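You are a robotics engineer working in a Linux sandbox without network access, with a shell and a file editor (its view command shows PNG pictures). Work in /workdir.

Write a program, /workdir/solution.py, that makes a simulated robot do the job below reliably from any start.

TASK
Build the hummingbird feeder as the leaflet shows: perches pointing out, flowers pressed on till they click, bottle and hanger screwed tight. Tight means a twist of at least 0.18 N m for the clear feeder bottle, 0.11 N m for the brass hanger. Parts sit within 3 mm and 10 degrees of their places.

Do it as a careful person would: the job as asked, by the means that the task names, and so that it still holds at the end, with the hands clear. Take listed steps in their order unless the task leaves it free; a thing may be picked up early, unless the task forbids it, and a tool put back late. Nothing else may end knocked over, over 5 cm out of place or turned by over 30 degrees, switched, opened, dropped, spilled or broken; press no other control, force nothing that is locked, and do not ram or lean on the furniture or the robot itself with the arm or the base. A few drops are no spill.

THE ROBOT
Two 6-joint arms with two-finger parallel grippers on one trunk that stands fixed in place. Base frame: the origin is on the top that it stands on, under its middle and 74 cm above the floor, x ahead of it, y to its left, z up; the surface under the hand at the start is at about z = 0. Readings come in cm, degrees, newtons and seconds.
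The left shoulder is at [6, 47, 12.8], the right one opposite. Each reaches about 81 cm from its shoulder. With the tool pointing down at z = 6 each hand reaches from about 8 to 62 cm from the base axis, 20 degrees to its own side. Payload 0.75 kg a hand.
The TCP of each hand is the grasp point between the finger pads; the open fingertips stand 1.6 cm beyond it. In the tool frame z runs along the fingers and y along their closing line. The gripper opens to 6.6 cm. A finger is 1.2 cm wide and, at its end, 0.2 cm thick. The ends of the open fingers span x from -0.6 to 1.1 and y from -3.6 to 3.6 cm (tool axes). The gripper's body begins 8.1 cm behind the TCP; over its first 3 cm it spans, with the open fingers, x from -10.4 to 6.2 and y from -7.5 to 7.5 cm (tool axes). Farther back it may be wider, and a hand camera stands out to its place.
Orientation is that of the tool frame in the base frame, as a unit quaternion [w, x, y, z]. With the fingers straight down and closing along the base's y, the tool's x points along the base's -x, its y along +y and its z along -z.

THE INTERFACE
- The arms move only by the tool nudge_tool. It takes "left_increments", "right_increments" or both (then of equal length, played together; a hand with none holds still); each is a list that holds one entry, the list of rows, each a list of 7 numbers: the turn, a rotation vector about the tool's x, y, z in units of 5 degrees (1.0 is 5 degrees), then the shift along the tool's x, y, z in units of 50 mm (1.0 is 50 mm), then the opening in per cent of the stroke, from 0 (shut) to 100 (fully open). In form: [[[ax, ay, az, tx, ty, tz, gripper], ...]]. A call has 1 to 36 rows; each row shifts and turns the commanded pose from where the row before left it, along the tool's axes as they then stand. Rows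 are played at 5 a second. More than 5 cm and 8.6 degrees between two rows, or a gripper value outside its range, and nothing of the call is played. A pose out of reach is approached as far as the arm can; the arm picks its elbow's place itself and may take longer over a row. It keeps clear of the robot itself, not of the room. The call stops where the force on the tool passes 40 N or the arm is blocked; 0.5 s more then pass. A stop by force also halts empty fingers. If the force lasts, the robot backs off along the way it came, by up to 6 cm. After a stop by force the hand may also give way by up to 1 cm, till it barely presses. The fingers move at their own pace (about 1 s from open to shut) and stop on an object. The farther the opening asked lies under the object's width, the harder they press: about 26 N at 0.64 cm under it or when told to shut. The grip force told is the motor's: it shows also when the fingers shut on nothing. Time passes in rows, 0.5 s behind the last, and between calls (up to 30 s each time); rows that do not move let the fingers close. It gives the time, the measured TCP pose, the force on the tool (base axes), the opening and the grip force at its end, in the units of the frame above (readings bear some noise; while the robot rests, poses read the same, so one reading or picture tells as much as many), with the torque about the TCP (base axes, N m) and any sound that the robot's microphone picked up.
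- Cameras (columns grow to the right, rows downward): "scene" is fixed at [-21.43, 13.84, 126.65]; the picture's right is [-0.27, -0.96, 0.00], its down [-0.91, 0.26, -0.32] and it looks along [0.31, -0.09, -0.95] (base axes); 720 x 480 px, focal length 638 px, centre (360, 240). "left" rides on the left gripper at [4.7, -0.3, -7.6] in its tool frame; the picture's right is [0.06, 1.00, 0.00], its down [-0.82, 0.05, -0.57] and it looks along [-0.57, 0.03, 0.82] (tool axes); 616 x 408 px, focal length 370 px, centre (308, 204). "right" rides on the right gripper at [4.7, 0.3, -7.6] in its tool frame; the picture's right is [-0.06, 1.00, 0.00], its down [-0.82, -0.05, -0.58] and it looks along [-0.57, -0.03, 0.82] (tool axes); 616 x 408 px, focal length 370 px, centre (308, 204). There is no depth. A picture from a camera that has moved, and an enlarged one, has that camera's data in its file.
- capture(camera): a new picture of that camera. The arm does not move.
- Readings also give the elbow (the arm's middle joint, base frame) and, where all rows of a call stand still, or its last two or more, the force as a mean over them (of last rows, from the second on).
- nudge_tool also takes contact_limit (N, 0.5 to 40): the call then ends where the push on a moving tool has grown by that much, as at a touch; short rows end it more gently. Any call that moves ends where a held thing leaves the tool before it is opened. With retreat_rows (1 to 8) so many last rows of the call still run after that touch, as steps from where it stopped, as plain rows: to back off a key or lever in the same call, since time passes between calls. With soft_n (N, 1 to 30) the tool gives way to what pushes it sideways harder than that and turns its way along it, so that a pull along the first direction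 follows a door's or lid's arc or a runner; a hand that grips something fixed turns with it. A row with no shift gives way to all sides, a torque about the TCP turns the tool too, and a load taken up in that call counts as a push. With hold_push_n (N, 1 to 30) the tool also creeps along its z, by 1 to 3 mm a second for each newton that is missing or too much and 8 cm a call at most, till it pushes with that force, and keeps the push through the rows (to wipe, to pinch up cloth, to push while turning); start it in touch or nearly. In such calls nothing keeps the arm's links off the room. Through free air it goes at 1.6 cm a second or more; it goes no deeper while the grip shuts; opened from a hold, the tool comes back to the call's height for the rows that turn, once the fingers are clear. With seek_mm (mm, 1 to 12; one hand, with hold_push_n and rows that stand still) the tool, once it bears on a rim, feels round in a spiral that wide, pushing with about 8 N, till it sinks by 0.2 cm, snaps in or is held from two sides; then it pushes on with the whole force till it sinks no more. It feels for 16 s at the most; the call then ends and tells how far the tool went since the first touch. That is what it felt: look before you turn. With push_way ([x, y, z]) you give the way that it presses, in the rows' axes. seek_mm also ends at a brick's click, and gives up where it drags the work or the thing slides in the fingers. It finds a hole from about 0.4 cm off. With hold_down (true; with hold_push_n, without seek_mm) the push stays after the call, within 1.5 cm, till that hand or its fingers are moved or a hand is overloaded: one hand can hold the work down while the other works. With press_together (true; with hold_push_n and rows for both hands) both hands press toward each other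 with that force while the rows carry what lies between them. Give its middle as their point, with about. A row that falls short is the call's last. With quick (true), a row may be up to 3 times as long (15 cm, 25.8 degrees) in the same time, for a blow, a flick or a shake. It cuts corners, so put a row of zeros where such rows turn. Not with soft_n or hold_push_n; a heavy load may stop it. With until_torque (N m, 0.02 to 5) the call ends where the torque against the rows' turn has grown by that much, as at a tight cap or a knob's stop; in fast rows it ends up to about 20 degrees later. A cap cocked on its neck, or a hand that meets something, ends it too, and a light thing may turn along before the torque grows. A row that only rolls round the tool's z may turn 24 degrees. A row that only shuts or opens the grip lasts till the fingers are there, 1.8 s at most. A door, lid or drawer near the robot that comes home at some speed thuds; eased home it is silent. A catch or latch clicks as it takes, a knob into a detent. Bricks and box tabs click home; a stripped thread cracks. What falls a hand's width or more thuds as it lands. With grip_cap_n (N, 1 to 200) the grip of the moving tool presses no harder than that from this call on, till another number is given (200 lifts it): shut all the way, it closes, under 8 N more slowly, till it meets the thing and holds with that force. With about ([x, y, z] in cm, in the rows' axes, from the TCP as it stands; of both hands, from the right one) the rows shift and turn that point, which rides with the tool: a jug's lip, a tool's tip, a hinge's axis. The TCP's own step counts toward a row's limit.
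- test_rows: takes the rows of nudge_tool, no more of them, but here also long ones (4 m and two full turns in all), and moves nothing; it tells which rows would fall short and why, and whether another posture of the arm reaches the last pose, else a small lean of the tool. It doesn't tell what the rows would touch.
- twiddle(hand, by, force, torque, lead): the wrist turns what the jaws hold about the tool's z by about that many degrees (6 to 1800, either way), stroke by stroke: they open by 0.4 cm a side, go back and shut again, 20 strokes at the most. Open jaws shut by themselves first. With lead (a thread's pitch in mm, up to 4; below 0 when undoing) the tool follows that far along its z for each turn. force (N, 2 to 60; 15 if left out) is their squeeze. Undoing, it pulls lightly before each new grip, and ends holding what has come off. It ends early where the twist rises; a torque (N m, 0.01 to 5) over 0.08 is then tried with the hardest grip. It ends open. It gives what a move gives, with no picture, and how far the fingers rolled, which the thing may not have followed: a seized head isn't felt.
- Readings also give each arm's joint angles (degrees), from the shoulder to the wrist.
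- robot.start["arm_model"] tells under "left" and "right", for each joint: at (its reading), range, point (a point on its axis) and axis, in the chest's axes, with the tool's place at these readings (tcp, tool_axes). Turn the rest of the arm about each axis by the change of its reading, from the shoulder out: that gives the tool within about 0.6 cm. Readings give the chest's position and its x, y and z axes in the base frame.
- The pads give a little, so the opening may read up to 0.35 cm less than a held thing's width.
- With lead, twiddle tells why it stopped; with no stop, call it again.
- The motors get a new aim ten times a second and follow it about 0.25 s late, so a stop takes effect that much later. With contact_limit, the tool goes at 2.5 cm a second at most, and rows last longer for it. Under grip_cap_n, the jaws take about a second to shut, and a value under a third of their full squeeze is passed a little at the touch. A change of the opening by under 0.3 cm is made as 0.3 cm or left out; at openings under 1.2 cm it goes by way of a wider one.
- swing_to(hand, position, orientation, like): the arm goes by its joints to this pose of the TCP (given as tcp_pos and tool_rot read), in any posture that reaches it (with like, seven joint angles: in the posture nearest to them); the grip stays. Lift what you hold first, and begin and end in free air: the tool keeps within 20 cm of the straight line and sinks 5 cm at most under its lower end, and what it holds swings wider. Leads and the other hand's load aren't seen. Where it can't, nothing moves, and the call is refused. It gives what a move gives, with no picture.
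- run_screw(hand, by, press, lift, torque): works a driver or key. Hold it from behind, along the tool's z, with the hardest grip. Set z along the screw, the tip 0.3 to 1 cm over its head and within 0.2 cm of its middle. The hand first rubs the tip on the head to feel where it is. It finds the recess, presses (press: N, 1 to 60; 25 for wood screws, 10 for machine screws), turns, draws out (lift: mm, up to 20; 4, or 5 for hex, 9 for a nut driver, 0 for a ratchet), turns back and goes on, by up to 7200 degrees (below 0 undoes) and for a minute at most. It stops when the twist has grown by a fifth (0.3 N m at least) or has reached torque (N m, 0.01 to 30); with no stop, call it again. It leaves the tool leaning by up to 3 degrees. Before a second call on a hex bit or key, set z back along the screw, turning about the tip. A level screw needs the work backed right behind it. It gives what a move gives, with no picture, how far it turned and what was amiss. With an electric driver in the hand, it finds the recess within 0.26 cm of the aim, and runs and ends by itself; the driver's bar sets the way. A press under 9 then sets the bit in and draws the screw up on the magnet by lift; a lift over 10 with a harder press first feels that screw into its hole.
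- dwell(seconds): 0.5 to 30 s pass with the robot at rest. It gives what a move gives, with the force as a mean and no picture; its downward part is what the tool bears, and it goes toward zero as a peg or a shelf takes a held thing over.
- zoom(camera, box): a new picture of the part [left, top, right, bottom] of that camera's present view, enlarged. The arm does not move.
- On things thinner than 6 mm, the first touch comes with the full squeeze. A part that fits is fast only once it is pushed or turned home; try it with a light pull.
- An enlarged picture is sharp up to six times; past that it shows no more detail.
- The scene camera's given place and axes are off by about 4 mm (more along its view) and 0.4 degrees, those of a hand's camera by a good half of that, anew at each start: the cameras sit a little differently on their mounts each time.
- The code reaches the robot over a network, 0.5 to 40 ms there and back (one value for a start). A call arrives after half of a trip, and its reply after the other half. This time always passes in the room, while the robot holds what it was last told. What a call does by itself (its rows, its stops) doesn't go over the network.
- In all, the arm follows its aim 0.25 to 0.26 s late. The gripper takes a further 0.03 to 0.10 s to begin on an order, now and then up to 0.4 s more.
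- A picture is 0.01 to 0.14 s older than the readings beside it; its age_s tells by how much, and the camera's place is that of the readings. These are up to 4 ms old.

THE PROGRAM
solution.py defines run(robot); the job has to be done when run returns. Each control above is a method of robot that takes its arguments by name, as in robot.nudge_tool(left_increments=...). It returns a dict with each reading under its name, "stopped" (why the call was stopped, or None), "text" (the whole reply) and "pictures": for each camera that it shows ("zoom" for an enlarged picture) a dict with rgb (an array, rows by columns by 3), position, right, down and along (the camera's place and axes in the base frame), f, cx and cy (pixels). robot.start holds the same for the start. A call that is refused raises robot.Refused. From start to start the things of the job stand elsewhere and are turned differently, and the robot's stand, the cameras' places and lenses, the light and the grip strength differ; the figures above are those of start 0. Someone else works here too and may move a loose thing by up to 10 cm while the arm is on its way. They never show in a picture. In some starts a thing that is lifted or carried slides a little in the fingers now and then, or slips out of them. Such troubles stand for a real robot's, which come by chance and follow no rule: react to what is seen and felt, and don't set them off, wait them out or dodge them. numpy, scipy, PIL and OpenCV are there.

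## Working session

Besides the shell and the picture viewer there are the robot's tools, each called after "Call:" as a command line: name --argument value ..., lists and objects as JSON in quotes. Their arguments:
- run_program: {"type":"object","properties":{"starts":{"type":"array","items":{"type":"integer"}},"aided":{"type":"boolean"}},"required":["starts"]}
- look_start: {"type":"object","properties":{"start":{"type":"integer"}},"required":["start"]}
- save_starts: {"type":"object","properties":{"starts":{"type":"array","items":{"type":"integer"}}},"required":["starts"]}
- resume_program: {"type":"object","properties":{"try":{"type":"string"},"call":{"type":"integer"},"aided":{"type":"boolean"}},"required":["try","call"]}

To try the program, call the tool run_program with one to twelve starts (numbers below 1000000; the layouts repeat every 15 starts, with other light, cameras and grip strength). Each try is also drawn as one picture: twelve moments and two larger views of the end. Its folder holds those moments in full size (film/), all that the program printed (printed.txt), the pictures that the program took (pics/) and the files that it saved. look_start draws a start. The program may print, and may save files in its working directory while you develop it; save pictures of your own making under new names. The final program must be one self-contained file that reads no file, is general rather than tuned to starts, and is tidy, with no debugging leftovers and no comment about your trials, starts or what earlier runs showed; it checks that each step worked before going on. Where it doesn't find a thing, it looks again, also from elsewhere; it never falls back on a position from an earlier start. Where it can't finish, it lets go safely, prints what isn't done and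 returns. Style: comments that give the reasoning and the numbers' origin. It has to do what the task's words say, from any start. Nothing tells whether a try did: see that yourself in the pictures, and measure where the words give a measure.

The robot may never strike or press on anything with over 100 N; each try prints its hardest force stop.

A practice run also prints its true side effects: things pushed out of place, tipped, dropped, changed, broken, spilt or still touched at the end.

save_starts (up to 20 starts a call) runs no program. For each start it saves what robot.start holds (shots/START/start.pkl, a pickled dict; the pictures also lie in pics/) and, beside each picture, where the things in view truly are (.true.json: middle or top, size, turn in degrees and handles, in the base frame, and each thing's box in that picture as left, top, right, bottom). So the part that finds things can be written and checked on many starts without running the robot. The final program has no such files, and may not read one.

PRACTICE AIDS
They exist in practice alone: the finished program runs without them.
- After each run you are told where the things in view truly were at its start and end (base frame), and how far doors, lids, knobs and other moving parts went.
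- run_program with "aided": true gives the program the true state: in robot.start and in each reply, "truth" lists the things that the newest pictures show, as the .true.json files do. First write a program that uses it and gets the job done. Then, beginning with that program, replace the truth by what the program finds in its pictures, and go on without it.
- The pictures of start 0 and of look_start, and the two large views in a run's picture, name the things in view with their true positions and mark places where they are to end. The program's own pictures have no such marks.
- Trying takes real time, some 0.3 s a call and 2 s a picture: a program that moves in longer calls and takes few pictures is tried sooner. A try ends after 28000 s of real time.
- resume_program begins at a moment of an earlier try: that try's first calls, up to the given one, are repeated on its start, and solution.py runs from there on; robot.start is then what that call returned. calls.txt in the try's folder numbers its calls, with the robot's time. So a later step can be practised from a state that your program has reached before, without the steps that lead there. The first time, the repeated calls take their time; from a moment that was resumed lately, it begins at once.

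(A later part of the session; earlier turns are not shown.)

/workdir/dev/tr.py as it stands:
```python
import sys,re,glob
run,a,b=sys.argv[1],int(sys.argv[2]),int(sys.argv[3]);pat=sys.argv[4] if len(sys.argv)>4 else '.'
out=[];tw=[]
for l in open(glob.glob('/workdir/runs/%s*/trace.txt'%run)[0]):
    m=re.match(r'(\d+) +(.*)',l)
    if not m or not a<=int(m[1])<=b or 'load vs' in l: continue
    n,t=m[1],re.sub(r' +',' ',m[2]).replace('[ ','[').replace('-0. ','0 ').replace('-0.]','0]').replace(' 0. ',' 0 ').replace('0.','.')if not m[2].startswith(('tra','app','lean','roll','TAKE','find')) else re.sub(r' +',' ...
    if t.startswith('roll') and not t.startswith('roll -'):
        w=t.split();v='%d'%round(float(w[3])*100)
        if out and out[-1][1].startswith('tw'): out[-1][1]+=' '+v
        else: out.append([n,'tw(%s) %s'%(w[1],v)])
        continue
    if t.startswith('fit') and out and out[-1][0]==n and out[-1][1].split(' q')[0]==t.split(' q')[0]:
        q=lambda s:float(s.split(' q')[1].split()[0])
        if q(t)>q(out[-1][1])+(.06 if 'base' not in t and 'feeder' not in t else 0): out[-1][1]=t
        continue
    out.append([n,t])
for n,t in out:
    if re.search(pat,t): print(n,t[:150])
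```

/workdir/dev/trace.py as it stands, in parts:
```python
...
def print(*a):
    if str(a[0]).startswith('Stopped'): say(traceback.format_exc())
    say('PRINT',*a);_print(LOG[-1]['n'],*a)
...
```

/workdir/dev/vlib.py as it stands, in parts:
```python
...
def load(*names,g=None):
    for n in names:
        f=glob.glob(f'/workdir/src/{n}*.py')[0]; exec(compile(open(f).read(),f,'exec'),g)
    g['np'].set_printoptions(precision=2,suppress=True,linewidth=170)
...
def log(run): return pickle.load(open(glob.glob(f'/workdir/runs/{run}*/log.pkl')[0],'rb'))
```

Call:
run_program --starts '[134,135,136,137,138,139,140,142,143,144]'

```text
start 134: the program ran to its end; ended at 1008 s after 665 calls; force stops 0; side effects: none; picture: runs/045_start134/film.png
truly, at the start (base frame, cm): feeder base middle [15.0, 1.5, 2.0], turned -99.0 degrees; green perch middle [16.4, 19.7, 0.8], turned -106.0 degrees; green perch middle [19.1, 28.3, 0.8], turned -78.0 degrees; green perch middle [19.7, 41.5, 0.8], turned -101.0 degrees; green perch middle [24.3, 17.8, 0.8], turned -77.0 degrees; green perch middle [30.7, 30.9, 0.8], turned -72.0 degrees; black gasket middle [5.4, -18.5, 2.0], turned -84.0 degrees; red ant guard cup middle [22.4, -29.4, 1.0], turned -75.0 degrees; yellow flower middle [-0.4, 14.3, 0.8], turned -64.0 degrees; yellow flower middle [-0.3, 26.4, 0.8], turned -106.0 degrees; yellow flower middle [2.9, 31.9, 0.8], turned -72.0 degrees; yellow flower middle [10.0, 13.9, 0.8], turned -86.0 degrees; yellow flower middle [10.6, 29.4, 0.8], turned -124.0 degrees; clear feeder bottle middle [16.6, -18.8, 7.1], turned -66.0 degrees; brass hanger middle [1.6, -29.4, 2.1], turned -110.0 degrees; leaflet middle [47.2, 0.5, 13.3], turned -100.0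 degrees
truly, at the end (base frame, cm): feeder base middle [19.1, -4.3, 2.0], turned -129.0 degrees; green perch middle [12.8, 0.8, 1.6], turned 140.0 degrees; green perch middle [22.7, 3.4, 1.6], turned 67.0 degrees; green perch middle [21.8, -13.0, 1.6], turned -74.0 degrees; green perch middle [28.2, -5.0, 1.6], turned 2.0 degrees; green perch middle [12.3, -9.4, 1.6], turned -147.0 degrees; red ant guard cup middle [19.5, -4.7, 14.8], turned -78.0 degrees; yellow flower middle [21.1, -0.4, 3.0], turned 160.0 degrees; yellow flower middle [15.9, -1.8, 3.0], turned 160.0 degrees; yellow flower middle [20.8, -9.1, 3.0], turned -57.0 degrees; yellow flower middle [24.1, -4.9, 3.0], turned 15.0 degrees; yellow flower middle [15.7, -7.2, 3.0], turned -129.0 degrees; clear feeder bottle middle [19.5, -4.7, 9.7], turned -76.0 degrees; brass hanger middle [19.5, -4.7, 17.9], turned 164.0 degrees
193 Trouble: the flower is no longer where it was.
665 The feeder is built.

start 135: the program ran to its end; ended at 945 s after 640 calls; force stops 0; side effects: none; picture: runs/045_start135/film.png
truly, at the start (base frame, cm): feeder base middle [17.6, 4.3, 2.0], turned -81.0 degrees; green perch middle [18.2, 21.4, 0.8], turned -127.0 degrees; green perch middle [20.5, 30.3, 0.8], turned -82.0 degrees; green perch middle [19.7, 37.2, 0.8], turned -117.0 degrees; green perch middle [25.6, 22.0, 0.8], turned -97.0 degrees; green perch middle [27.3, 30.9, 0.8], turned -88.0 degrees; black gasket middle [4.1, -14.1, 2.0], turned -96.0 degrees; red ant guard cup middle [17.8, -24.1, 1.0], turned -79.0 degrees; yellow flower middle [4.1, 16.2, 0.8], turned -125.0 degrees; yellow flower middle [10.9, 30.8, 0.8], turned -80.0 degrees; yellow flower middle [-2.5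, 32.1, 0.8], turned -96.0 degrees; yellow flower middle [3.9, 21.7, 0.8], turned -123.0 degrees; yellow flower middle [1.5, 27.5, 0.8], turned -105.0 degrees; clear feeder bottle middle [19.0, -15.3, 7.1], turned -120.0 degrees; brass hanger middle [5.0, -30.2, 2.1], turned -73.0 degrees; leaflet middle [43.6, 15.5, 13.3], turned -85.0 degrees
truly, at the end (base frame, cm): feeder base middle [16.8, -0.5, 2.0], turned -95.0 degrees; green perch middle [8.7, 0.2, 1.6], turned 175.0 degrees; green perch middle [24.8, 3.9, 1.6], turned 31.0 degrees; green perch middle [23.8, -6.3, 1.6], turned -41.0 degrees; green perch middle [15.4, 7.8, 1.6], turned 103.0 degrees; green perch middle [13.9, -8.5, 1.6], turned -113.0 degrees; red ant guard cup middle [17.4, -0.5, 14.8], turned -79.0 degrees; yellow flower middle [21.3, 1.8, 3.0], turned -23.0 degrees; yellow flower middle [20.8, -3.6, 3.0], turned -23.0 degrees; yellow flower middle [15.5, -4.8, 3.0], turned -95.0 degrees; yellow flower middle [12.7, -0.2, 3.0], turned -167.0 degrees; yellow flower middle [16.3, 3.9, 3.0], turned 121.0 degrees; clear feeder bottle middle [17.3, -0.6, 9.7], turned -127.0 degrees; brass hanger middle [17.3, -0.6, 17.9], turned 13.0 degrees; leaflet middle [43.6, 15.5, 13.3], turned -85.0 degrees
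640 The feeder is built.

start 136: the program ran to its end; ended at 990 s after 632 calls; force stops 0; side effects: none; picture: runs/045_start136/film.png
truly, at the start (base frame, cm): feeder base middle [17.4, 4.5, 2.0], turned -60.0 degrees; green perch middle [16.7, 22.0, 0.8], turned -88.0 degrees; green perch middle [18.1, 29.4, 0.8], turned -83.0 degrees; green perch middle [10.8, 31.7, 0.8], turned -89.0 degrees; green perch middle [32.6, 16.9, 0.8], turned -71.0 degrees; green perch middle [33.7, 25.4, 0.8], turned -117.0 degrees; black gasket middle [-0.2, -15.4, 2.0], turned -108.0 degrees; red ant guard cup middle [22.5, -24.5, 1.0], turned -104.0 degrees; yellow flower middle [-1.3, 21.5, 0.8], turned -71.0 degrees; yellow flower middle [3.4, 24.3, 0.8], turned -89.0 degrees; yellow flower middle [2.0, 30.3, 0.8], turned -81.0 degrees; yellow flower middle [3.0, 14.4, 0.8], turned -91.0 degrees; yellow flower middle [9.9, 22.9, 0.8], turned -88.0 degrees; clear feeder bottle middle [30.0, -15.7, 7.1], turned -67.0 degrees; brass hanger middle [4.0, -29.2, 2.1], turned -55.0 degrees; leaflet middle [48.8, -11.6, 13.3], turned -92.0 degrees
truly, at the end (base frame, cm): feeder base middle [20.7, -4.3, 2.0], turned -168.0 degrees; green perch middle [27.3, -10.6, 1.6], turned -42.0 degrees; green perch middle [17.4, -12.8, 1.6], turned -114.0 degrees; green perch middle [19.0, 3.6, 1.6], turned 102.0 degrees; green perch middle [28.3, -0.5, 1.6], turned 30.0 degrees; green perch middle [12.2, -4.1, 1.6], turned 174.0 degrees; red ant guard cup middle [20.8, -4.9, 14.8], turned -99.0 degrees; yellow flower middle [24.2, -7.9, 3.0], turned 48.0 degrees; yellow flower middle [19.8, -0.4, 3.0], turned 121.0 degrees; yellow flower middle [18.9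, -9.1, 3.0], turned -167.0 degrees; yellow flower middle [24.7, -2.5, 3.0], turned -168.0 degrees; yellow flower middle [16.2, -4.4, 3.0], turned -168.0 degrees; clear feeder bottle middle [20.8, -4.9, 9.7], turned -98.0 degrees; brass hanger middle [20.8, -4.9, 17.9], turned 49.0 degrees
164 Trouble: the perch is not seen on its seat.
229 Trouble: the fingers missed the flower.
632 The feeder is built.

start 137: the program ran to its end; ended at 4103 s after 1453 calls; force stops 0; side effects: none; picture: runs/045_start137/film.png
truly, at the start (base frame, cm): feeder base middle [20.1, 4.9, 2.0], turned -105.0 degrees; green perch middle [18.6, 21.5, 0.8], turned -102.0 degrees; green perch middle [10.0, 33.8, 0.8], turned -109.0 degrees; green perch middle [31.1, 36.9, 0.8], turned -79.0 degrees; green perch middle [27.3, 20.1, 0.8], turned -49.0 degrees; green perch middle [18.6, 34.7, 0.8], turned -118.0 degrees; black gasket middle [4.0, -11.8, 2.0], turned -103.0 degrees; red ant guard cup middle [1.8, -23.4, 1.0], turned -57.0 degrees; yellow flower middle [-1.5, 13.6, 0.8], turned -98.0 degrees; yellow flower middle [2.8, 18.5, 0.8], turned -89.0 degrees; yellow flower middle [4.3, 33.4, 0.8], turned -80.0 degrees; yellow flower middle [9.4, 19.8, 0.8], turned -66.0 degrees; yellow flower middle [13.4, 27.7, 0.8], turned -77.0 degrees; clear feeder bottle middle [24.1, -18.1, 7.1], turned -91.0 degrees; brass hanger middle [-1.4, -30.6, 2.1], turned -80.0 degrees; leaflet middle [47.5, 6.8, 13.3], turned -76.0 degrees
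truly, at the end (base frame, cm): feeder base middle [19.6, -3.8, 2.0], turned -106.0 degrees; green perch middle [19.7, 4.7, 1.6], turned 92.0 degrees; green perch middle [25.4, -10.8, 1.6], turned -52.0 degrees; green perch middle [28.2, -1.0, 1.6], turned 20.0 degrees; green perch middle [11.8, -1.6, 1.6], turned 164.0 degrees; green perch middle [15.2, -11.2, 1.6], turned -124.0 degrees; red ant guard cup middle [1.8, -23.4, 1.0], turned -57.0 degrees; yellow flower middle [17.5, -7.8, 3.0], turned -106.0 degrees; yellow flower middle [15.6, -2.7, 3.0], turned -178.0 degrees; yellow flower middle [22.9, -7.6, 3.0], turned -34.0 degrees; yellow flower middle [19.9, 0.6, 3.0], turned 40.0 degrees; yellow flower middle [24.4, -2.4, 3.0], turned 38.0 degrees; clear feeder bottle middle [24.1, -18.1, 7.1], turned -91.0 degrees; brass hanger middle [-1.4, -30.6, 2.1], turned -80.0 degrees
304 Trouble: the right arm was stopped: stopped in row 8 (right hand): the held thing left the tool; the commanded pose is now the measured one.
485 Trouble: no gasket is to be found.
579 Trouble: no gasket is to be found.
680 Trouble: no gasket is to be found.
775 Trouble: no gasket is to be found.
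871 Trouble: no gasket is to be found.
968 Trouble: no gasket is to be found.
1063 Trouble: no gasket is to be found.
1160 Trouble: no gasket is to be found.
1256 Trouble: no gasket is to be found.
1351 Trouble: no gasket is to be found.
1447 Trouble: no gasket is to be found.
1452 Stopped: Trouble('the gasket could not be built in')
1453 Not built in: 1 x gasket, 1 x bottle, 1 x cup, 1 x hanger.

start 138: the program ran to its end; ended at 929 s after 609 calls; force stops 0; side effects: none; picture: runs/045_start138/film.png
truly, at the start (base frame, cm): feeder base middle [17.4, 5.7, 2.0], turned -114.0 degrees; green perch middle [21.0, 21.4, 0.8], turned -98.0 degrees; green perch middle [18.1, 29.5, 0.8], turned -88.0 degrees; green perch middle [25.4, 36.8, 0.8], turned -59.0 degrees; green perch middle [31.8, 21.6, 0.8], turned -95.0 degrees; green perch middle [30.2, 28.7, 0.8], turned -86.0 degrees; black gasket middle [3.3, -18.2, 2.0], turned -69.0 degrees; red ant guard cup middle [14.7, -30.7, 1.0], turned -95.0 degrees; yellow flower middle [3.2, 9.0, 0.8], turned -104.0 degrees; yellow flower middle [3.7, 19.7, 0.8], turned -94.0 degrees; yellow flower middle [-0.6, 24.9, 0.8], turned -67.0 degrees; yellow flower middle [11.4, 19.9, 0.8], turned -82.0 degrees; yellow flower middle [10.5, 28.7, 0.8], turned -116.0 degrees; clear feeder bottle middle [20.3, -20.0, 7.1], turned -68.0 degrees; brass hanger middle [6.8, -30.2, 2.1], turned -98.0 degrees; leaflet middle [51.5, -7.1, 13.3], turned -88.0 degrees
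truly, at the end (base frame, cm): feeder base middle [18.7, -4.5, 2.0], turned -136.0 degrees; green perch middle [11.3, -8.8, 1.6], turned -154.0 degrees; green perch middle [23.1, 2.7, 1.6], turned 61.0 degrees; green perch middle [27.6, -6.3, 1.6], turned -10.0 degrees; green perch middle [13.0, 1.3, 1.6], turned 132.0 degrees; green perch middle [20.3, -13.5, 1.6], turned -81.0 degrees; red ant guard cup middle [19.0, -4.9, 14.8], turned 16.0 degrees; yellow flower middle [19.7, -9.5, 3.0], turned -136.0 degrees; yellow flower middle [23.6, -5.7, 3.0], turned 9.0 degrees; yellow flower middle [14.9, -7.0, 3.0], turned -135.0 degrees; yellow flower middle [15.8, -1.6, 3.0], turned 153.0 degrees; yellow flower middle [21.2, -0.8, 3.0], turned -65.0 degrees; clear feeder bottle middle [19.0, -4.9, 9.7], turned -85.0 degrees; brass hanger middle [19.0, -4.9, 17.9], turned 155.0 degrees
609 The feeder is built.

start 139: the program ran to its end; ended at 1014 s after 654 calls; force stops 0; side effects: none; picture: runs/045_start139/film.png
truly, at the start (base frame, cm): feeder base middle [16.5, 5.2, 2.0], turned -75.0 degrees; green perch middle [16.7, 22.3, 0.8], turned -106.0 degrees; green perch middle [18.7, 29.7, 0.8], turned -82.0 degrees; green perch middle [12.1, 34.3, 0.8], turned -100.0 degrees; green perch middle [35.3, 20.6, 0.8], turned -104.0 degrees; green perch middle [30.1, 28.9, 0.8], turned -74.0 degrees; black gasket middle [2.8, -11.0, 2.0], turned -58.0 degrees; red ant guard cup middle [21.8, -25.3, 1.0], turned -100.0 degrees; yellow flower middle [-1.3, 11.0, 0.8], turned -66.0 degrees; yellow flower middle [0.6, 19.6, 0.8], turned -93.0 degrees; yellow flower middle [1.1, 25.9, 0.8], turned -105.0 degrees; yellow flower middle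 [7.4, 19.8, 0.8], turned -89.0 degrees; yellow flower middle [6.2, 25.3, 0.8], turned -94.0 degrees; clear feeder bottle middle [23.7, -13.6, 7.1], turned -102.0 degrees; brass hanger middle [6.5, -28.5, 2.1], turned -62.0 degrees; leaflet middle [47.7, -8.1, 13.3], turned -83.0 degrees
truly, at the end (base frame, cm): feeder base middle [19.5, 0.8, 2.0], turned 178.0 degrees; green perch middle [14.2, -6.6, 1.6], turned -128.0 degrees; green perch middle [24.4, -6.9, 1.6], turned -56.0 degrees; green perch middle [19.8, 8.9, 1.6], turned 88.0 degrees; green perch middle [11.3, 3.1, 1.6], turned 160.0 degrees; green perch middle [27.8, 2.7, 1.6], turned 16.0 degrees; red ant guard cup middle [19.5, 0.2, 14.8], turned -131.0 degrees; yellow flower middle [16.7, -3.4, 3.0], turned -37.0 degrees; yellow flower middle [19.6, 4.9, 3.0], turned 107.0 degrees; yellow flower middle [23.9, 1.5, 3.0], turned 33.0 degrees; yellow flower middle [15.1, 1.8, 3.0], turned 180.0 degrees; yellow flower middle [22.1, -3.6, 3.0], turned -38.0 degrees; clear feeder bottle middle [19.5, 0.2, 9.7], turned -136.0 degrees; brass hanger middle [19.5, 0.2, 17.9], turned -71.0 degrees
292 Trouble: the flower is no longer where it was.
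654 The feeder is built.

start 140: the program ran to its end; ended at 1009 s after 659 calls; force stops 0; side effects: none; picture: runs/045_start140/film.png
truly, at the start (base frame, cm): feeder base middle [17.0, 5.4, 2.0], turned -76.0 degrees; green perch middle [18.8, 21.4, 0.8], turned -119.0 degrees; green perch middle [15.4, 31.2, 0.8], turned -93.0 degrees; green perch middle [21.0, 39.5, 0.8], turned -68.0 degrees; green perch middle [34.8, 21.6, 0.8], turned -116.0 degrees; green perch middle [27.7, 22.7, 0.8], turned -76.0 degrees; black gasket middle [3.1, -17.2, 2.0], turned -60.0 degrees; red ant guard cup middle [20.6, -30.3, 1.0], turned -63.0 degrees; yellow flower middle [2.4, 20.6, 0.8], turned -115.0 degrees; yellow flower middle [2.9, 27.2, 0.8], turned -93.0 degrees; yellow flower middle [4.8, 35.4, 0.8], turned -96.0 degrees; yellow flower middle [-1.0, 12.7, 0.8], turned -75.0 degrees; yellow flower middle [10.4, 22.2, 0.8], turned -87.0 degrees; clear feeder bottle middle [19.4, -11.3, 7.1], turned -66.0 degrees; brass hanger middle [18.2, -18.8, 2.1], turned -75.0 degrees; leaflet middle [43.1, -7.1, 13.3], turned -91.0 degrees
truly, at the end (base frame, cm): feeder base middle [19.1, 0.7, 2.0], turned -44.0 degrees; green perch middle [11.7, 5.0, 1.6], turned 154.0 degrees; green perch middle [28.0, 2.6, 1.6], turned 10.0 degrees; green perch middle [23.5, -6.6, 1.6], turned -62.0 degrees; green perch middle [13.4, -5.1, 1.6], turned -134.0 degrees; green perch middle [20.7, 9.7, 1.6], turned 82.0 degrees; black gasket middle [19.5, 1.0, 2.4], turned -66.0 degrees; red ant guard cup middle [19.5, 1.1, 14.8], turned -132.0 degrees; yellow flower middle [21.6, -3.0, 3.0], turned -44.0 degrees; yellow flower middle [24.0, 1.9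, 3.0], turned 28.0 degrees; yellow flower middle [15.3, 3.1, 3.0], turned -46.0 degrees; yellow flower middle [16.3, -2.2, 3.0], turned 28.0 degrees; yellow flower middle [20.1, 5.7, 3.0], turned 99.0 degrees; clear feeder bottle middle [19.5, 1.1, 9.7], turned -171.0 degrees; brass hanger middle [19.5, 1.1, 17.9], turned 18.0 degrees
659 The feeder is built.

start 142: the program ran to its end; ended at 974 s after 633 calls; force stops 0; side effects: none; picture: runs/045_start142/film.png
truly, at the start (base frame, cm): feeder base middle [14.1, -0.4, 2.0], turned -87.0 degrees; green perch middle [15.9, 19.8, 0.8], turned -106.0 degrees; green perch middle [19.9, 29.9, 0.8], turned -54.0 degrees; green perch middle [26.7, 38.8, 0.8], turned -71.0 degrees; green perch middle [23.3, 21.2, 0.8], turned -68.0 degrees; green perch middle [32.7, 22.7, 0.8], turned -128.0 degrees; black gasket middle [2.0, -16.6, 2.0], turned -103.0 degrees; red ant guard cup middle [16.6, -28.0, 1.0], turned -95.0 degrees; yellow flower middle [5.7, 12.5, 0.8], turned -56.0 degrees; yellow flower middle [12.2, 13.8, 0.8], turned -65.0 degrees; yellow flower middle [-0.6, 29.7, 0.8], turned -78.0 degrees; yellow flower middle [-1.7, 17.2, 0.8], turned -120.0 degrees; yellow flower middle [5.2, 18.2, 0.8], turned -114.0 degrees; clear feeder bottle middle [14.4, -18.7, 7.1], turned -76.0 degrees; brass hanger middle [-2.6, -24.1, 2.1], turned -96.0 degrees; leaflet middle [40.0, -6.6, 13.3], turned -91.0 degrees
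truly, at the end (base frame, cm): feeder base middle [16.9, -4.7, 2.0], turned -104.0 degrees; green perch middle [23.0, -11.4, 1.6], turned -50.0 degrees; green perch middle [16.8, 3.8, 1.6], turned 94.0 degrees; green perch middle [9.0, -2.8, 1.6], turned 166.0 degrees; green perch middle [25.4, -1.6, 1.6], turned 22.0 degrees; green perch middle [12.9, -12.2, 1.6], turned -122.0 degrees; red ant guard cup middle [17.4, -4.9, 14.8], turned -71.0 degrees; yellow flower middle [15.0, -8.7, 3.0], turned -32.0 degrees; yellow flower middle [21.7, -3.1, 3.0], turned 38.0 degrees; yellow flower middle [20.4, -8.4, 3.0], turned 40.0 degrees; yellow flower middle [17.1, -0.2, 3.0], turned 112.0 degrees; yellow flower middle [12.9, -3.7, 3.0], turned -176.0 degrees; clear feeder bottle middle [17.4, -4.8, 9.7], turned -93.0 degrees; brass hanger middle [17.4, -4.8, 17.9], turned -172.0 degrees
633 The feeder is built.

start 143: the program ran to its end; ended at 982 s after 648 calls; force stops 0; side effects: none; picture: runs/045_start143/film.png
truly, at the start (base frame, cm): feeder base middle [15.5, -2.8, 2.0], turned 88.0 degrees; green perch middle [3.7, -12.3, 0.8], turned 93.0 degrees; green perch middle [11.2, -28.6, 0.8], turned 95.0 degrees; green perch middle [17.5, -38.0, 0.8], turned 105.0 degrees; green perch middle [6.9, -19.7, 0.8], turned 120.0 degrees; green perch middle [4.4, -32.5, 0.8], turned 98.0 degrees; black gasket middle [25.7, 15.6, 2.0], turned 100.0 degrees; red ant guard cup middle [20.9, 31.7, 1.0], turned 105.0 degrees; yellow flower middle [27.8, -15.4, 0.8], turned 81.0 degrees; yellow flower middle [31.4, -25.7, 0.8], turned 87.0 degrees; yellow flower middle [32.2, -20.2, 0.8], turned 95.0 degrees; yellow flower middle [17.7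, -15.7, 0.8], turned 106.0 degrees; yellow flower middle [19.4, -24.4, 0.8], turned 105.0 degrees; clear feeder bottle middle [14.8, 18.3, 7.1], turned 86.0 degrees; brass hanger middle [27.4, 29.6, 2.1], turned 97.0 degrees; gasket rest middle [25.7, 15.6, 0.9], turned 100.0 degrees
truly, at the end (base frame, cm): feeder base middle [18.8, 1.7, 2.0], turned 168.0 degrees; green perch middle [12.3, -4.6, 1.6], turned -138.0 degrees; green perch middle [20.5, 9.7, 1.6], turned 78.0 degrees; green perch middle [11.2, 5.5, 1.6], turned 150.0 degrees; green perch middle [27.3, 2.2, 1.6], turned 6.0 degrees; green perch middle [22.3, -6.7, 1.6], turned -66.0 degrees; red ant guard cup middle [18.8, 1.2, 14.8], turned 32.0 degrees; yellow flower middle [20.6, -3.0, 3.0], turned -48.0 degrees; yellow flower middle [14.7, 3.5, 3.0], turned -118.0 degrees; yellow flower middle [15.3, -1.9, 3.0], turned -47.0 degrees; yellow flower middle [23.3, 1.7, 3.0], turned 97.0 degrees; yellow flower middle [19.7, 5.7, 3.0], turned 168.0 degrees; clear feeder bottle middle [18.7, 1.2, 9.7], turned 5.0 degrees; brass hanger middle [18.7, 1.2, 17.9], turned -46.0 degrees; gasket rest middle [25.7, 15.7, 0.9], turned 100.0 degrees
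648 The feeder is built.

start 144: the program ran to its end; ended at 1135 s after 757 calls; force stops 0; side effects: none; picture: runs/045_start144/film.png
truly, at the start (base frame, cm): feeder base middle [16.7, 4.3, 2.0], turned -99.0 degrees; green perch middle [20.6, 18.1, 0.8], turned -123.0 degrees; green perch middle [12.9, 31.8, 0.8], turned -99.0 degrees; green perch middle [20.7, 30.7, 0.8], turned -84.0 degrees; green perch middle [27.9, 19.8, 0.8], turned -78.0 degrees; green perch middle [28.2, 32.5, 0.8], turned -98.0 degrees; black gasket middle [6.8, -16.3, 2.0], turned -58.0 degrees; red ant guard cup middle [26.9, -19.6, 1.0], turned -86.0 degrees; yellow flower middle [0.1, 14.0, 0.8], turned -116.0 degrees; yellow flower middle [4.7, 19.5, 0.8], turned -111.0 degrees; yellow flower middle [-2.6, 30.5, 0.8], turned -98.0 degrees; yellow flower middle [12.4, 19.9, 0.8], turned -107.0 degrees; yellow flower middle [3.1, 24.7, 0.8], turned -101.0 degrees; clear feeder bottle middle [21.3, -11.4, 7.1], turned -96.0 degrees; brass hanger middle [-2.4, -18.6, 2.1], turned -103.0 degrees; leaflet middle [43.2, 14.6, 13.3], turned -94.0 degrees
truly, at the end (base frame, cm): feeder base middle [16.7, 0.7, 2.0], turned -53.0 degrees; green perch middle [25.8, 1.2, 1.6], turned 1.0 degrees; green perch middle [10.0, 6.0, 1.6], turned 145.0 degrees; green perch middle [19.6, 9.4, 1.6], turned 73.0 degrees; green perch middle [10.3, -4.2, 1.6], turned -143.0 degrees; green perch middle [20.0, -7.1, 1.6], turned -71.0 degrees; black gasket middle [17.1, 1.2, 2.4], turned 71.0 degrees; red ant guard cup middle [17.2, 1.1, 14.8], turned -14.0 degrees; yellow flower middle [18.6, -3.3, 3.0], turned -124.0 degrees; yellow flower middle [13.4, -1.7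, 3.0], turned -125.0 degrees; yellow flower middle [21.7, 1.2, 3.0], turned -53.0 degrees; yellow flower middle [13.3, 3.7, 3.0], turned 92.0 degrees; yellow flower middle [18.4, 5.5, 3.0], turned 91.0 degrees; clear feeder bottle middle [17.1, 1.1, 9.7], turned -31.0 degrees; brass hanger middle [17.1, 1.1, 17.9], turned -137.0 degrees; leaflet middle [43.2, 14.6, 13.3], turned -94.0 degrees
198 Trouble: the flower is no longer where it was.
757 The feeder is built.
```

```bash
cd /workdir; cat dev/tr.sh; dev/tr.sh 045_start137 290 400 | cut -c1-220 | head -90
```

```text
#!/bin/sh
exec python3 /workdir/dev/tr.py "$@"
292 grip 3.6 w 3.6 .1
294 fit base q.95 [-.4 -.6 0 .1 -.1 -.4]
294 ADD gasket cpu 49
294 TAKE gasket right [4.06 -11.82] pitch 0 lean 0
295 travel left p[29.8 46.7 29.9] e[-2.4 -2.7 -1.5] F[-5.8 -1. -7. ] w3.60 yaw -0
296 travel right p[3.3 -13. 8.2] e[2.6 0.2 -0.9] F[0. -6.8 0. ] w1.57 yaw 149
297 fit gasket q.78 [.5 -.4 -.7 0 . 0 ]
299 approach x1 p[3. -12.9 4. ] e[0.3 0.3 0.6] F[-0.3 0.6 4.1] w1.57
300 lean 3 p[3. -12.9 3.4] e[0.3 0.2 1.9] F[-0.68 0.12 11.17] w1.54
301 grip 0 w .7 33.4
303 fit gasket q.93 [. .6 .1 -2. -.5 0 ]
304 !! stopped in row 8 (right hand): the held thing left the tool; the commanded pose is now the measured one stopped in row 8 (right hand): the held thi
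304 PRINT Trouble: the right arm was stopped: stopped in row 8 (right hand): the held thing left the tool; the commanded pose is now the measured one.
304 RECOVER
306 grip 1.3 w 1.3 .2
308 travel right p[19.9 -3.6 23.6] e[-1.1 -0.6 1.6] F[0.4 0.2 -5. ] w6.58 yaw 180
309 fit base q.91 [-.3 -.8 .4 0 0 -.1]
309 SEARCH gasket [18.19 -4.87 12.32]
310 travel right p[18.2 -5.1 25.5] e[0.6 0.4 1.1] F[-3.1 -6.3 -3.7] w6.58 yaw 0
312 travel right p[18.4 -4.6 25.2] e[0. 1.3 -2. ] F[0. -9.3 -4.2] w6.58 yaw 150
314 travel right p[18. -4.7 25.5] e[-0.1 -0.3 1. ] F[2.9 11.6 5.4] w6.58 yaw 240
315 find gasket 
315 blobs [27.5 -1. 2. ] [25. -9. 1.] [2.2 3. 2. ] [6.5 -3. 1. ] [13.8 -1.5 2. ]
316 travel right p[26.3 -3.3 10.6] e[-0.4 1.4 0.6] F[-4.5 -7.8 0.2] w6.58 yaw 60
318 travel right p[29.1 -3.1 10.7] e[0. 0.7 0.8] F[-6.9 -10.4 -1.4] w6.58 yaw 120
320 travel right p[29.7 -47.4 29.7] e[-3. -3.8 -2.8] F[0.5 0.6 -4.8] w6.58 yaw 0
321 travel left p[27.3 1.1 10.1] e[5.2 -0.3 1.1] F[-4.3 9.9 -1.4] w6.61 yaw -60
322 blobs [27.2 -1.2 .4]
322 anyhow gasket 3 [27.25 -1.25 .4 ] -> None 13s
322 truth []
323 travel left p[29.8 46.7 29.8] e[-2.1 -2.7 -1.9] F[-5.3 0.1 -5.2] w6.61 yaw -0
324 travel right p[21.7 -8.4 9.9] e[-6.3 8.4 2.9] F[1.2 0.2 4.3] w6.58 yaw 0
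326 travel right p[27.6 -8.7 9.6] e[-0.6 0.4 0.4] F[-4.9 -8.6 -1.1] w6.58 yaw 180
328 travel right p[29.8 -47.2 29.7] e[-2.4 -2.4 -2.6] F[-1.9 1.1 -4.3] w6.58 yaw 0
329 travel left p[24.9 -6.9 8.9] e[6.6 -0.3 -1.7] F[-4.3 14.3 -2. ] w6.61 yaw -60
330 blobs [25.8 -9.8 1.6]
330 anyhow gasket 3 [25.75 -9.75 1.6 ] -> None 14s
330 truth []
331 travel left p[18.1 3.6 9.8] e[0.4 2.2 -2.4] F[3.2 -12.9 -2.8] w6.61 yaw 0
333 travel left p[29.6 46.7 29.8] e[-3.7 -3.1 -2.3] F[-4.7 0.1 -6.4] w6.61 yaw -0
334 travel right p[21.2 1.1 10.7] e[-5.9 3.6 1.3] F[-3.1 -10.4 -2.6] w6.58 yaw 120
336 travel right p[30. -47. 29.5] e[-0.1 -0.3 -5. ] F[-5.8 0.9 -5.7] w6.58 yaw 0
337 travel left p[20. 5.1 9.9] e[4.5 -0.6 -1. ] F[-1.6 8.6 0.7] w6.61 yaw -60
338 blobs [2.5 4. .4]
338 anyhow gasket 3 [2.5 4. .4] -> None 17s
338 truth []
339 travel left p[29.8 46.7 29.8] e[-2.1 -3.1 -1.6] F[-5.5 0.1 -6.5] w6.61 yaw -0
367 find gasket 
367 blobs [. -23.8 1. ] [27. -1. 1.] [4.8 -23. 3.5] [2.8 4. 2. ] [25.5 -8.8 2. ]
368 travel right p[-1.3 -25.8 10. ] e[-1.1 4.3 4.4] F[2.7 -6. -0.9] w6.58 yaw 60
370 travel right p[2.2 -24.7 9.7] e[-3. 1.6 1.5] F[-0.2 -4.6 -0.9] w6.58 yaw 150
372 travel right p[1.3 -21.2 9.7] e[1.1 1.1 1.5] F[1.2 -6.6 -1.6] w6.58 yaw 240
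373 blobs [.8 -24. 1.6]
373 anyhow gasket 3 [.75 -24. 1.6 ] -> None 9s
373 truth []
374 travel right p[25.8 -3.3 9.7] e[-0.9 2. 1.5] F[-4.9 -9.5 -0.4] w6.58 yaw 60
376 travel right p[28.5 -3.2 9.6] e[-0.6 -0.1 -0.1] F[-6.3 -9.7 -0.6] w6.58 yaw 120
378 travel right p[29.6 -47.1 29.7] e[-3.8 -1.2 -3.3] F[1.2 0.7 -3.7] w6.58 yaw 0
379 travel left p[26.9 1.2 8.9] e[6.9 0.6 -1.4] F[-4.6 9.6 -0.2] w6.61 yaw -60
380 blobs [27.5 -1. .4]
380 anyhow gasket 3 [27.5 -1. .4] -> None 13s
380 truth []
381 travel left p[29.8 46.7 29.8] e[-2.2 -2.6 -2.2] F[-4.3 -0.2 -5.4] w6.61 yaw -0
382 travel right p[2.6 -24. 12.2] e[0.8 5.1 1.4] F[0.1 0.4 4.2] w6.58 yaw 30
384 travel right p[6.9 -24. 12.3] e[-2.7 1.8 1.7] F[-1.5 -3.3 -1.6] w6.58 yaw 150
386 travel right p[6. -20.5 12.2] e[0.9 0.6 1.6] F[0.4 -4.6 -1.9] w6.58 yaw 240
387 blobs [1.5 -23.8 1.7]
387 anyhow gasket 3 [1.5 -23.75 1.7 ] -> None 4s
387 truth []
388 travel right p[18.9 -6.3 12. ] e[-0.8 0.5 1.7] F[-2.6 -8.1 -0.5] w6.58 yaw 60
390 travel right p[21.6 -6. 11.7] e[-0.9 0.8 -0.8] F[-4.8 -7.9 -2. ] w6.58 yaw 120
392 travel right p[29.9 -47. 29.4] e[-1. -0.3 -5.9] F[-5.1 0.3 -6.7] w6.58 yaw 0
393 travel left p[20.1 -1.6 11.2] e[7.8 1.5 -0.4] F[-3. 10.3 -2. ] w6.61 yaw -60
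394 blobs [2.2 -3.8 4. ]
394 anyhow gasket 3 [2.25 -3.75 4. ] -> None 12s
394 truth []
394 ADD gasket cpu 149
394 SEARCH gasket [2.11 -3.87 .04]
395 travel left p[20. -3.7 24.6] e[1.8 -1.4 -0.9] F[-3.5 8.2 -3.9] w6.61 yaw 60
397 travel left p[29.6 46.7 29.7] e[-4. -3.2 -3.2] F[-4.8 0.7 -6.4] w6.61 yaw -0
398 travel right p[19.8 -3.4 26.2] e[-4.3 2.7 7.6] F[-3.1 -12.5 -6.9] w6.58 yaw 180
400 travel right p[19.9 -3.7 25.3] e[-0.2 0.3 -0.9] F[2.7 9.4 2.5] w6.58 yaw 240
```

View /workdir/runs/045_start137/film.png

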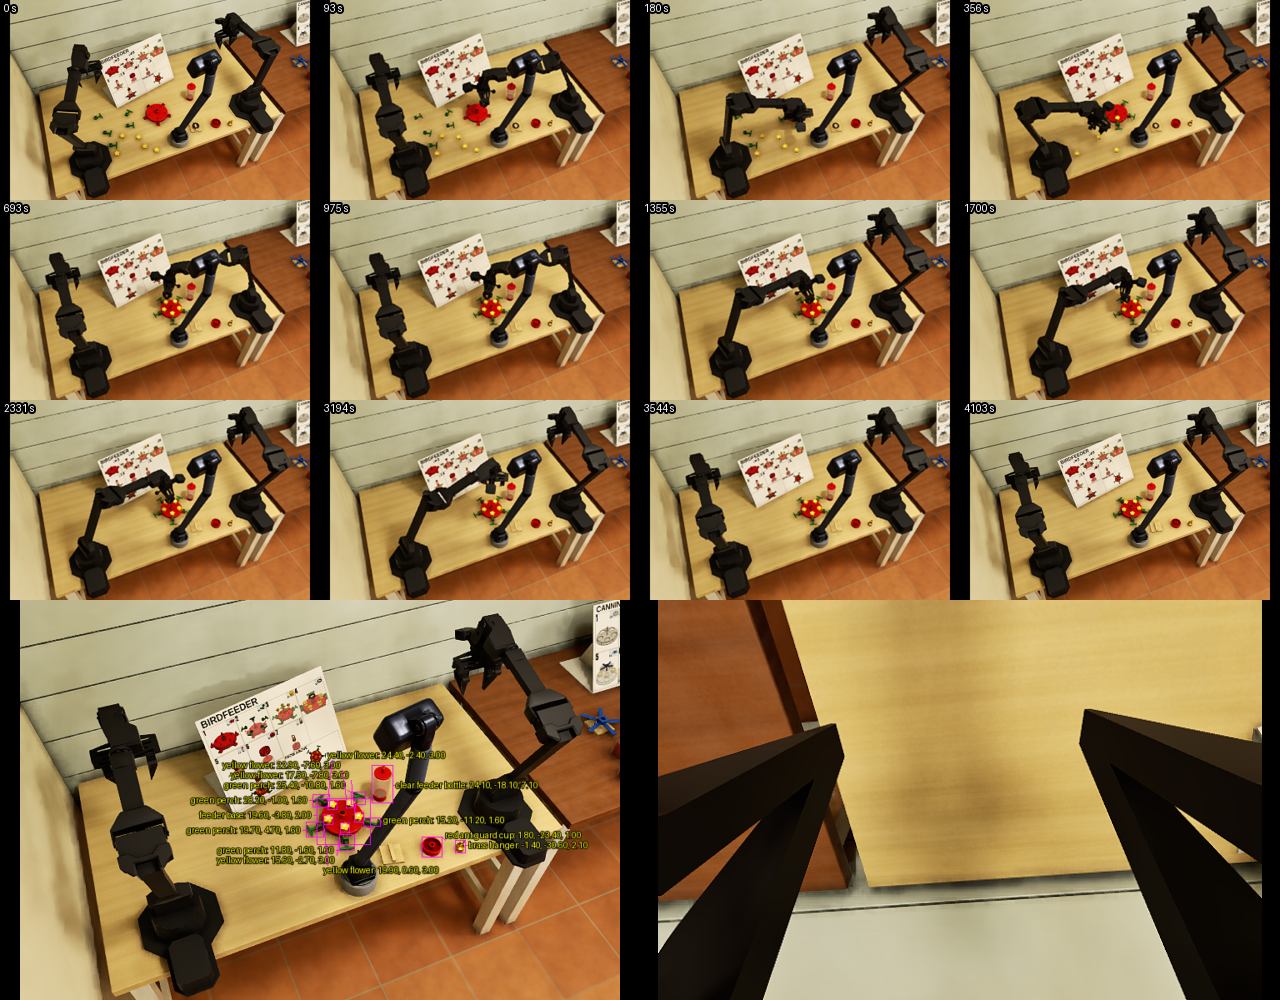

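```bash
cd /workdir; ls runs/045_start137/pics | sed -n 1,400p | awk -F_ '$1>=303 && $1<=368' | grep png | tr '\n' ' '; cat dev/crop.py; python3 - <<'E'
import pickle
L=pickle.load(open('/workdir/runs/045_start137/log.pkl','rb'))
for n in (304,305,306): print(L[n]['r']['text'][-600:],'\n--')
print([ (e['n'],e['kw']['camera']) for e in L[303:368] if e['call']=='capture'])
E
```

```text
# crop.py cols run:call[:x0,y0,x1,y1] ... raw crops -> m1.png
from vlib import *
import cv2
ims=[];lab=[];C={}
for a in sys.argv[2:]:
    r,n,*b=a.split(':');L=C.setdefault(r,None) or log(r);C[r]=L;e=L[int(n)]
    im=Image.fromarray(cv2.imdecode(list(e['r']['pictures'].values())[0]['rgb'],1))
    if b: im=im.crop(tuple(map(int,b[0].split(',')))) if ',' in b[0] else im.crop((188,110,428,310))
    ims.append(im);lab.append(r[4:]+':'+n)
mont(ims,'/workdir/dev/m1.png',int(sys.argv[1]),min(616,1260//int(sys.argv[1])),labels=lab)
left_elbow: [0.41, 47.11, 42.9]
right_tcp_pos: [18.52, -5.37, 12.1]
right_tool_rot: [0.034, 0.934, -0.357, -0.002]
right_ft_force: [-1.2, -4.7, -2.0]
right_moment: [0.29, -0.01, -0.05]
right_gripper_width: 0.0
right_grasp_force: 22.2
right_joint angles: [73.0, 19.6, 0.0, 84.1, 0.5, 80.2, -65.3]
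right_elbow: [10.59, -32.01, 39.1]
right joints allow a turn about the tool's z of: [240.0, -110.0]
chest position: [-0.0, -0.01, 12.81]
chest axes: [[1.0, 0.0, 0.0], [0.0, 1.0, 0.0], [0.0, 0.0, 1.0]]
stopped in row 8 (right hand): the held thing left the tool; the commanded pose is now the measured one 
--
eft_gripper_width: 3.6
left_grasp_force: 0.0
left_joint angles: [0.8, -21.8, 0.0, 98.3, 1.2, 101.6, 0.4]
left_elbow: [0.41, 47.11, 42.9]
right_tcp_pos: [18.37, -5.32, 12.09]
right_tool_rot: [0.034, 0.934, -0.357, -0.004]
right_ft_force: [0.0, 0.7, -4.4]
right_moment: [0.25, -0.17, 0.05]
right_gripper_width: 0.0
right_grasp_force: 22.2
right_joint angles: [73.2, 19.5, 0.0, 84.1, 0.7, 80.2, -65.2]
right_elbow: [10.51, -31.98, 39.11]
right joints allow a turn about the tool's z of: [240.0, -110.0]
chest position: [-0.0, -0.01, 12.81]
chest axes: [[1.0, 0.0, 0.0], [0.0, 1.0, 0.0], [0.0, 0.0, 1.0]] 
--
0.1
left_joint angles: [0.8, -21.8, 0.0, 98.3, 1.2, 101.6, 0.4]
left_elbow: [0.41, 47.11, 42.9]
right_tcp_pos: [18.36, -5.33, 12.11]
right_tool_rot: [0.034, 0.934, -0.357, -0.004]
right_ft_force: [-2.2, -3.0, -1.9]
right_mean force: [-0.64, -2.79, -1.45]
right_moment: [0.27, 0.04, -0.01]
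right_gripper_width: 1.3
right_grasp_force: 0.2
right_joint angles: [73.2, 19.5, 0.0, 84.0, 0.7, 80.3, -65.2]
right_elbow: [10.51, -31.98, 39.11]
right joints allow a turn about the tool's z of: [240.0, -110.0]
chest position: [-0.0, -0.01, 12.81]
chest axes: [[1.0, 0.0, 0.0], [0.0, 1.0, 0.0], [0.0, 0.0, 1.0]] 
--
[(303, 'right'), (309, 'right'), (311, 'right'), (313, 'right'), (315, 'right'), (317, 'right'), (319, 'right'), (322, 'left'), (325, 'right'), (327, 'right'), (330, 'left'), (332, 'left'), (335, 'right'), (338, 'left'), (343, 'left'), (345, 'left'), (347, 'left'), (349, 'left'), (351, 'left'), (353, 'left'), (356, 'right'), (358, 'right'), (360, 'right'), (362, 'right'), (364, 'right'), (366, 'right')]
```

```bash
cd /workdir/dev; python3 crop.py 3 $(for n in 309 311 313 315 343 345 347 349 351 353 356 358 360 362 364 366; do echo 045_start137:$n; done)
```

```text
(no output)
```

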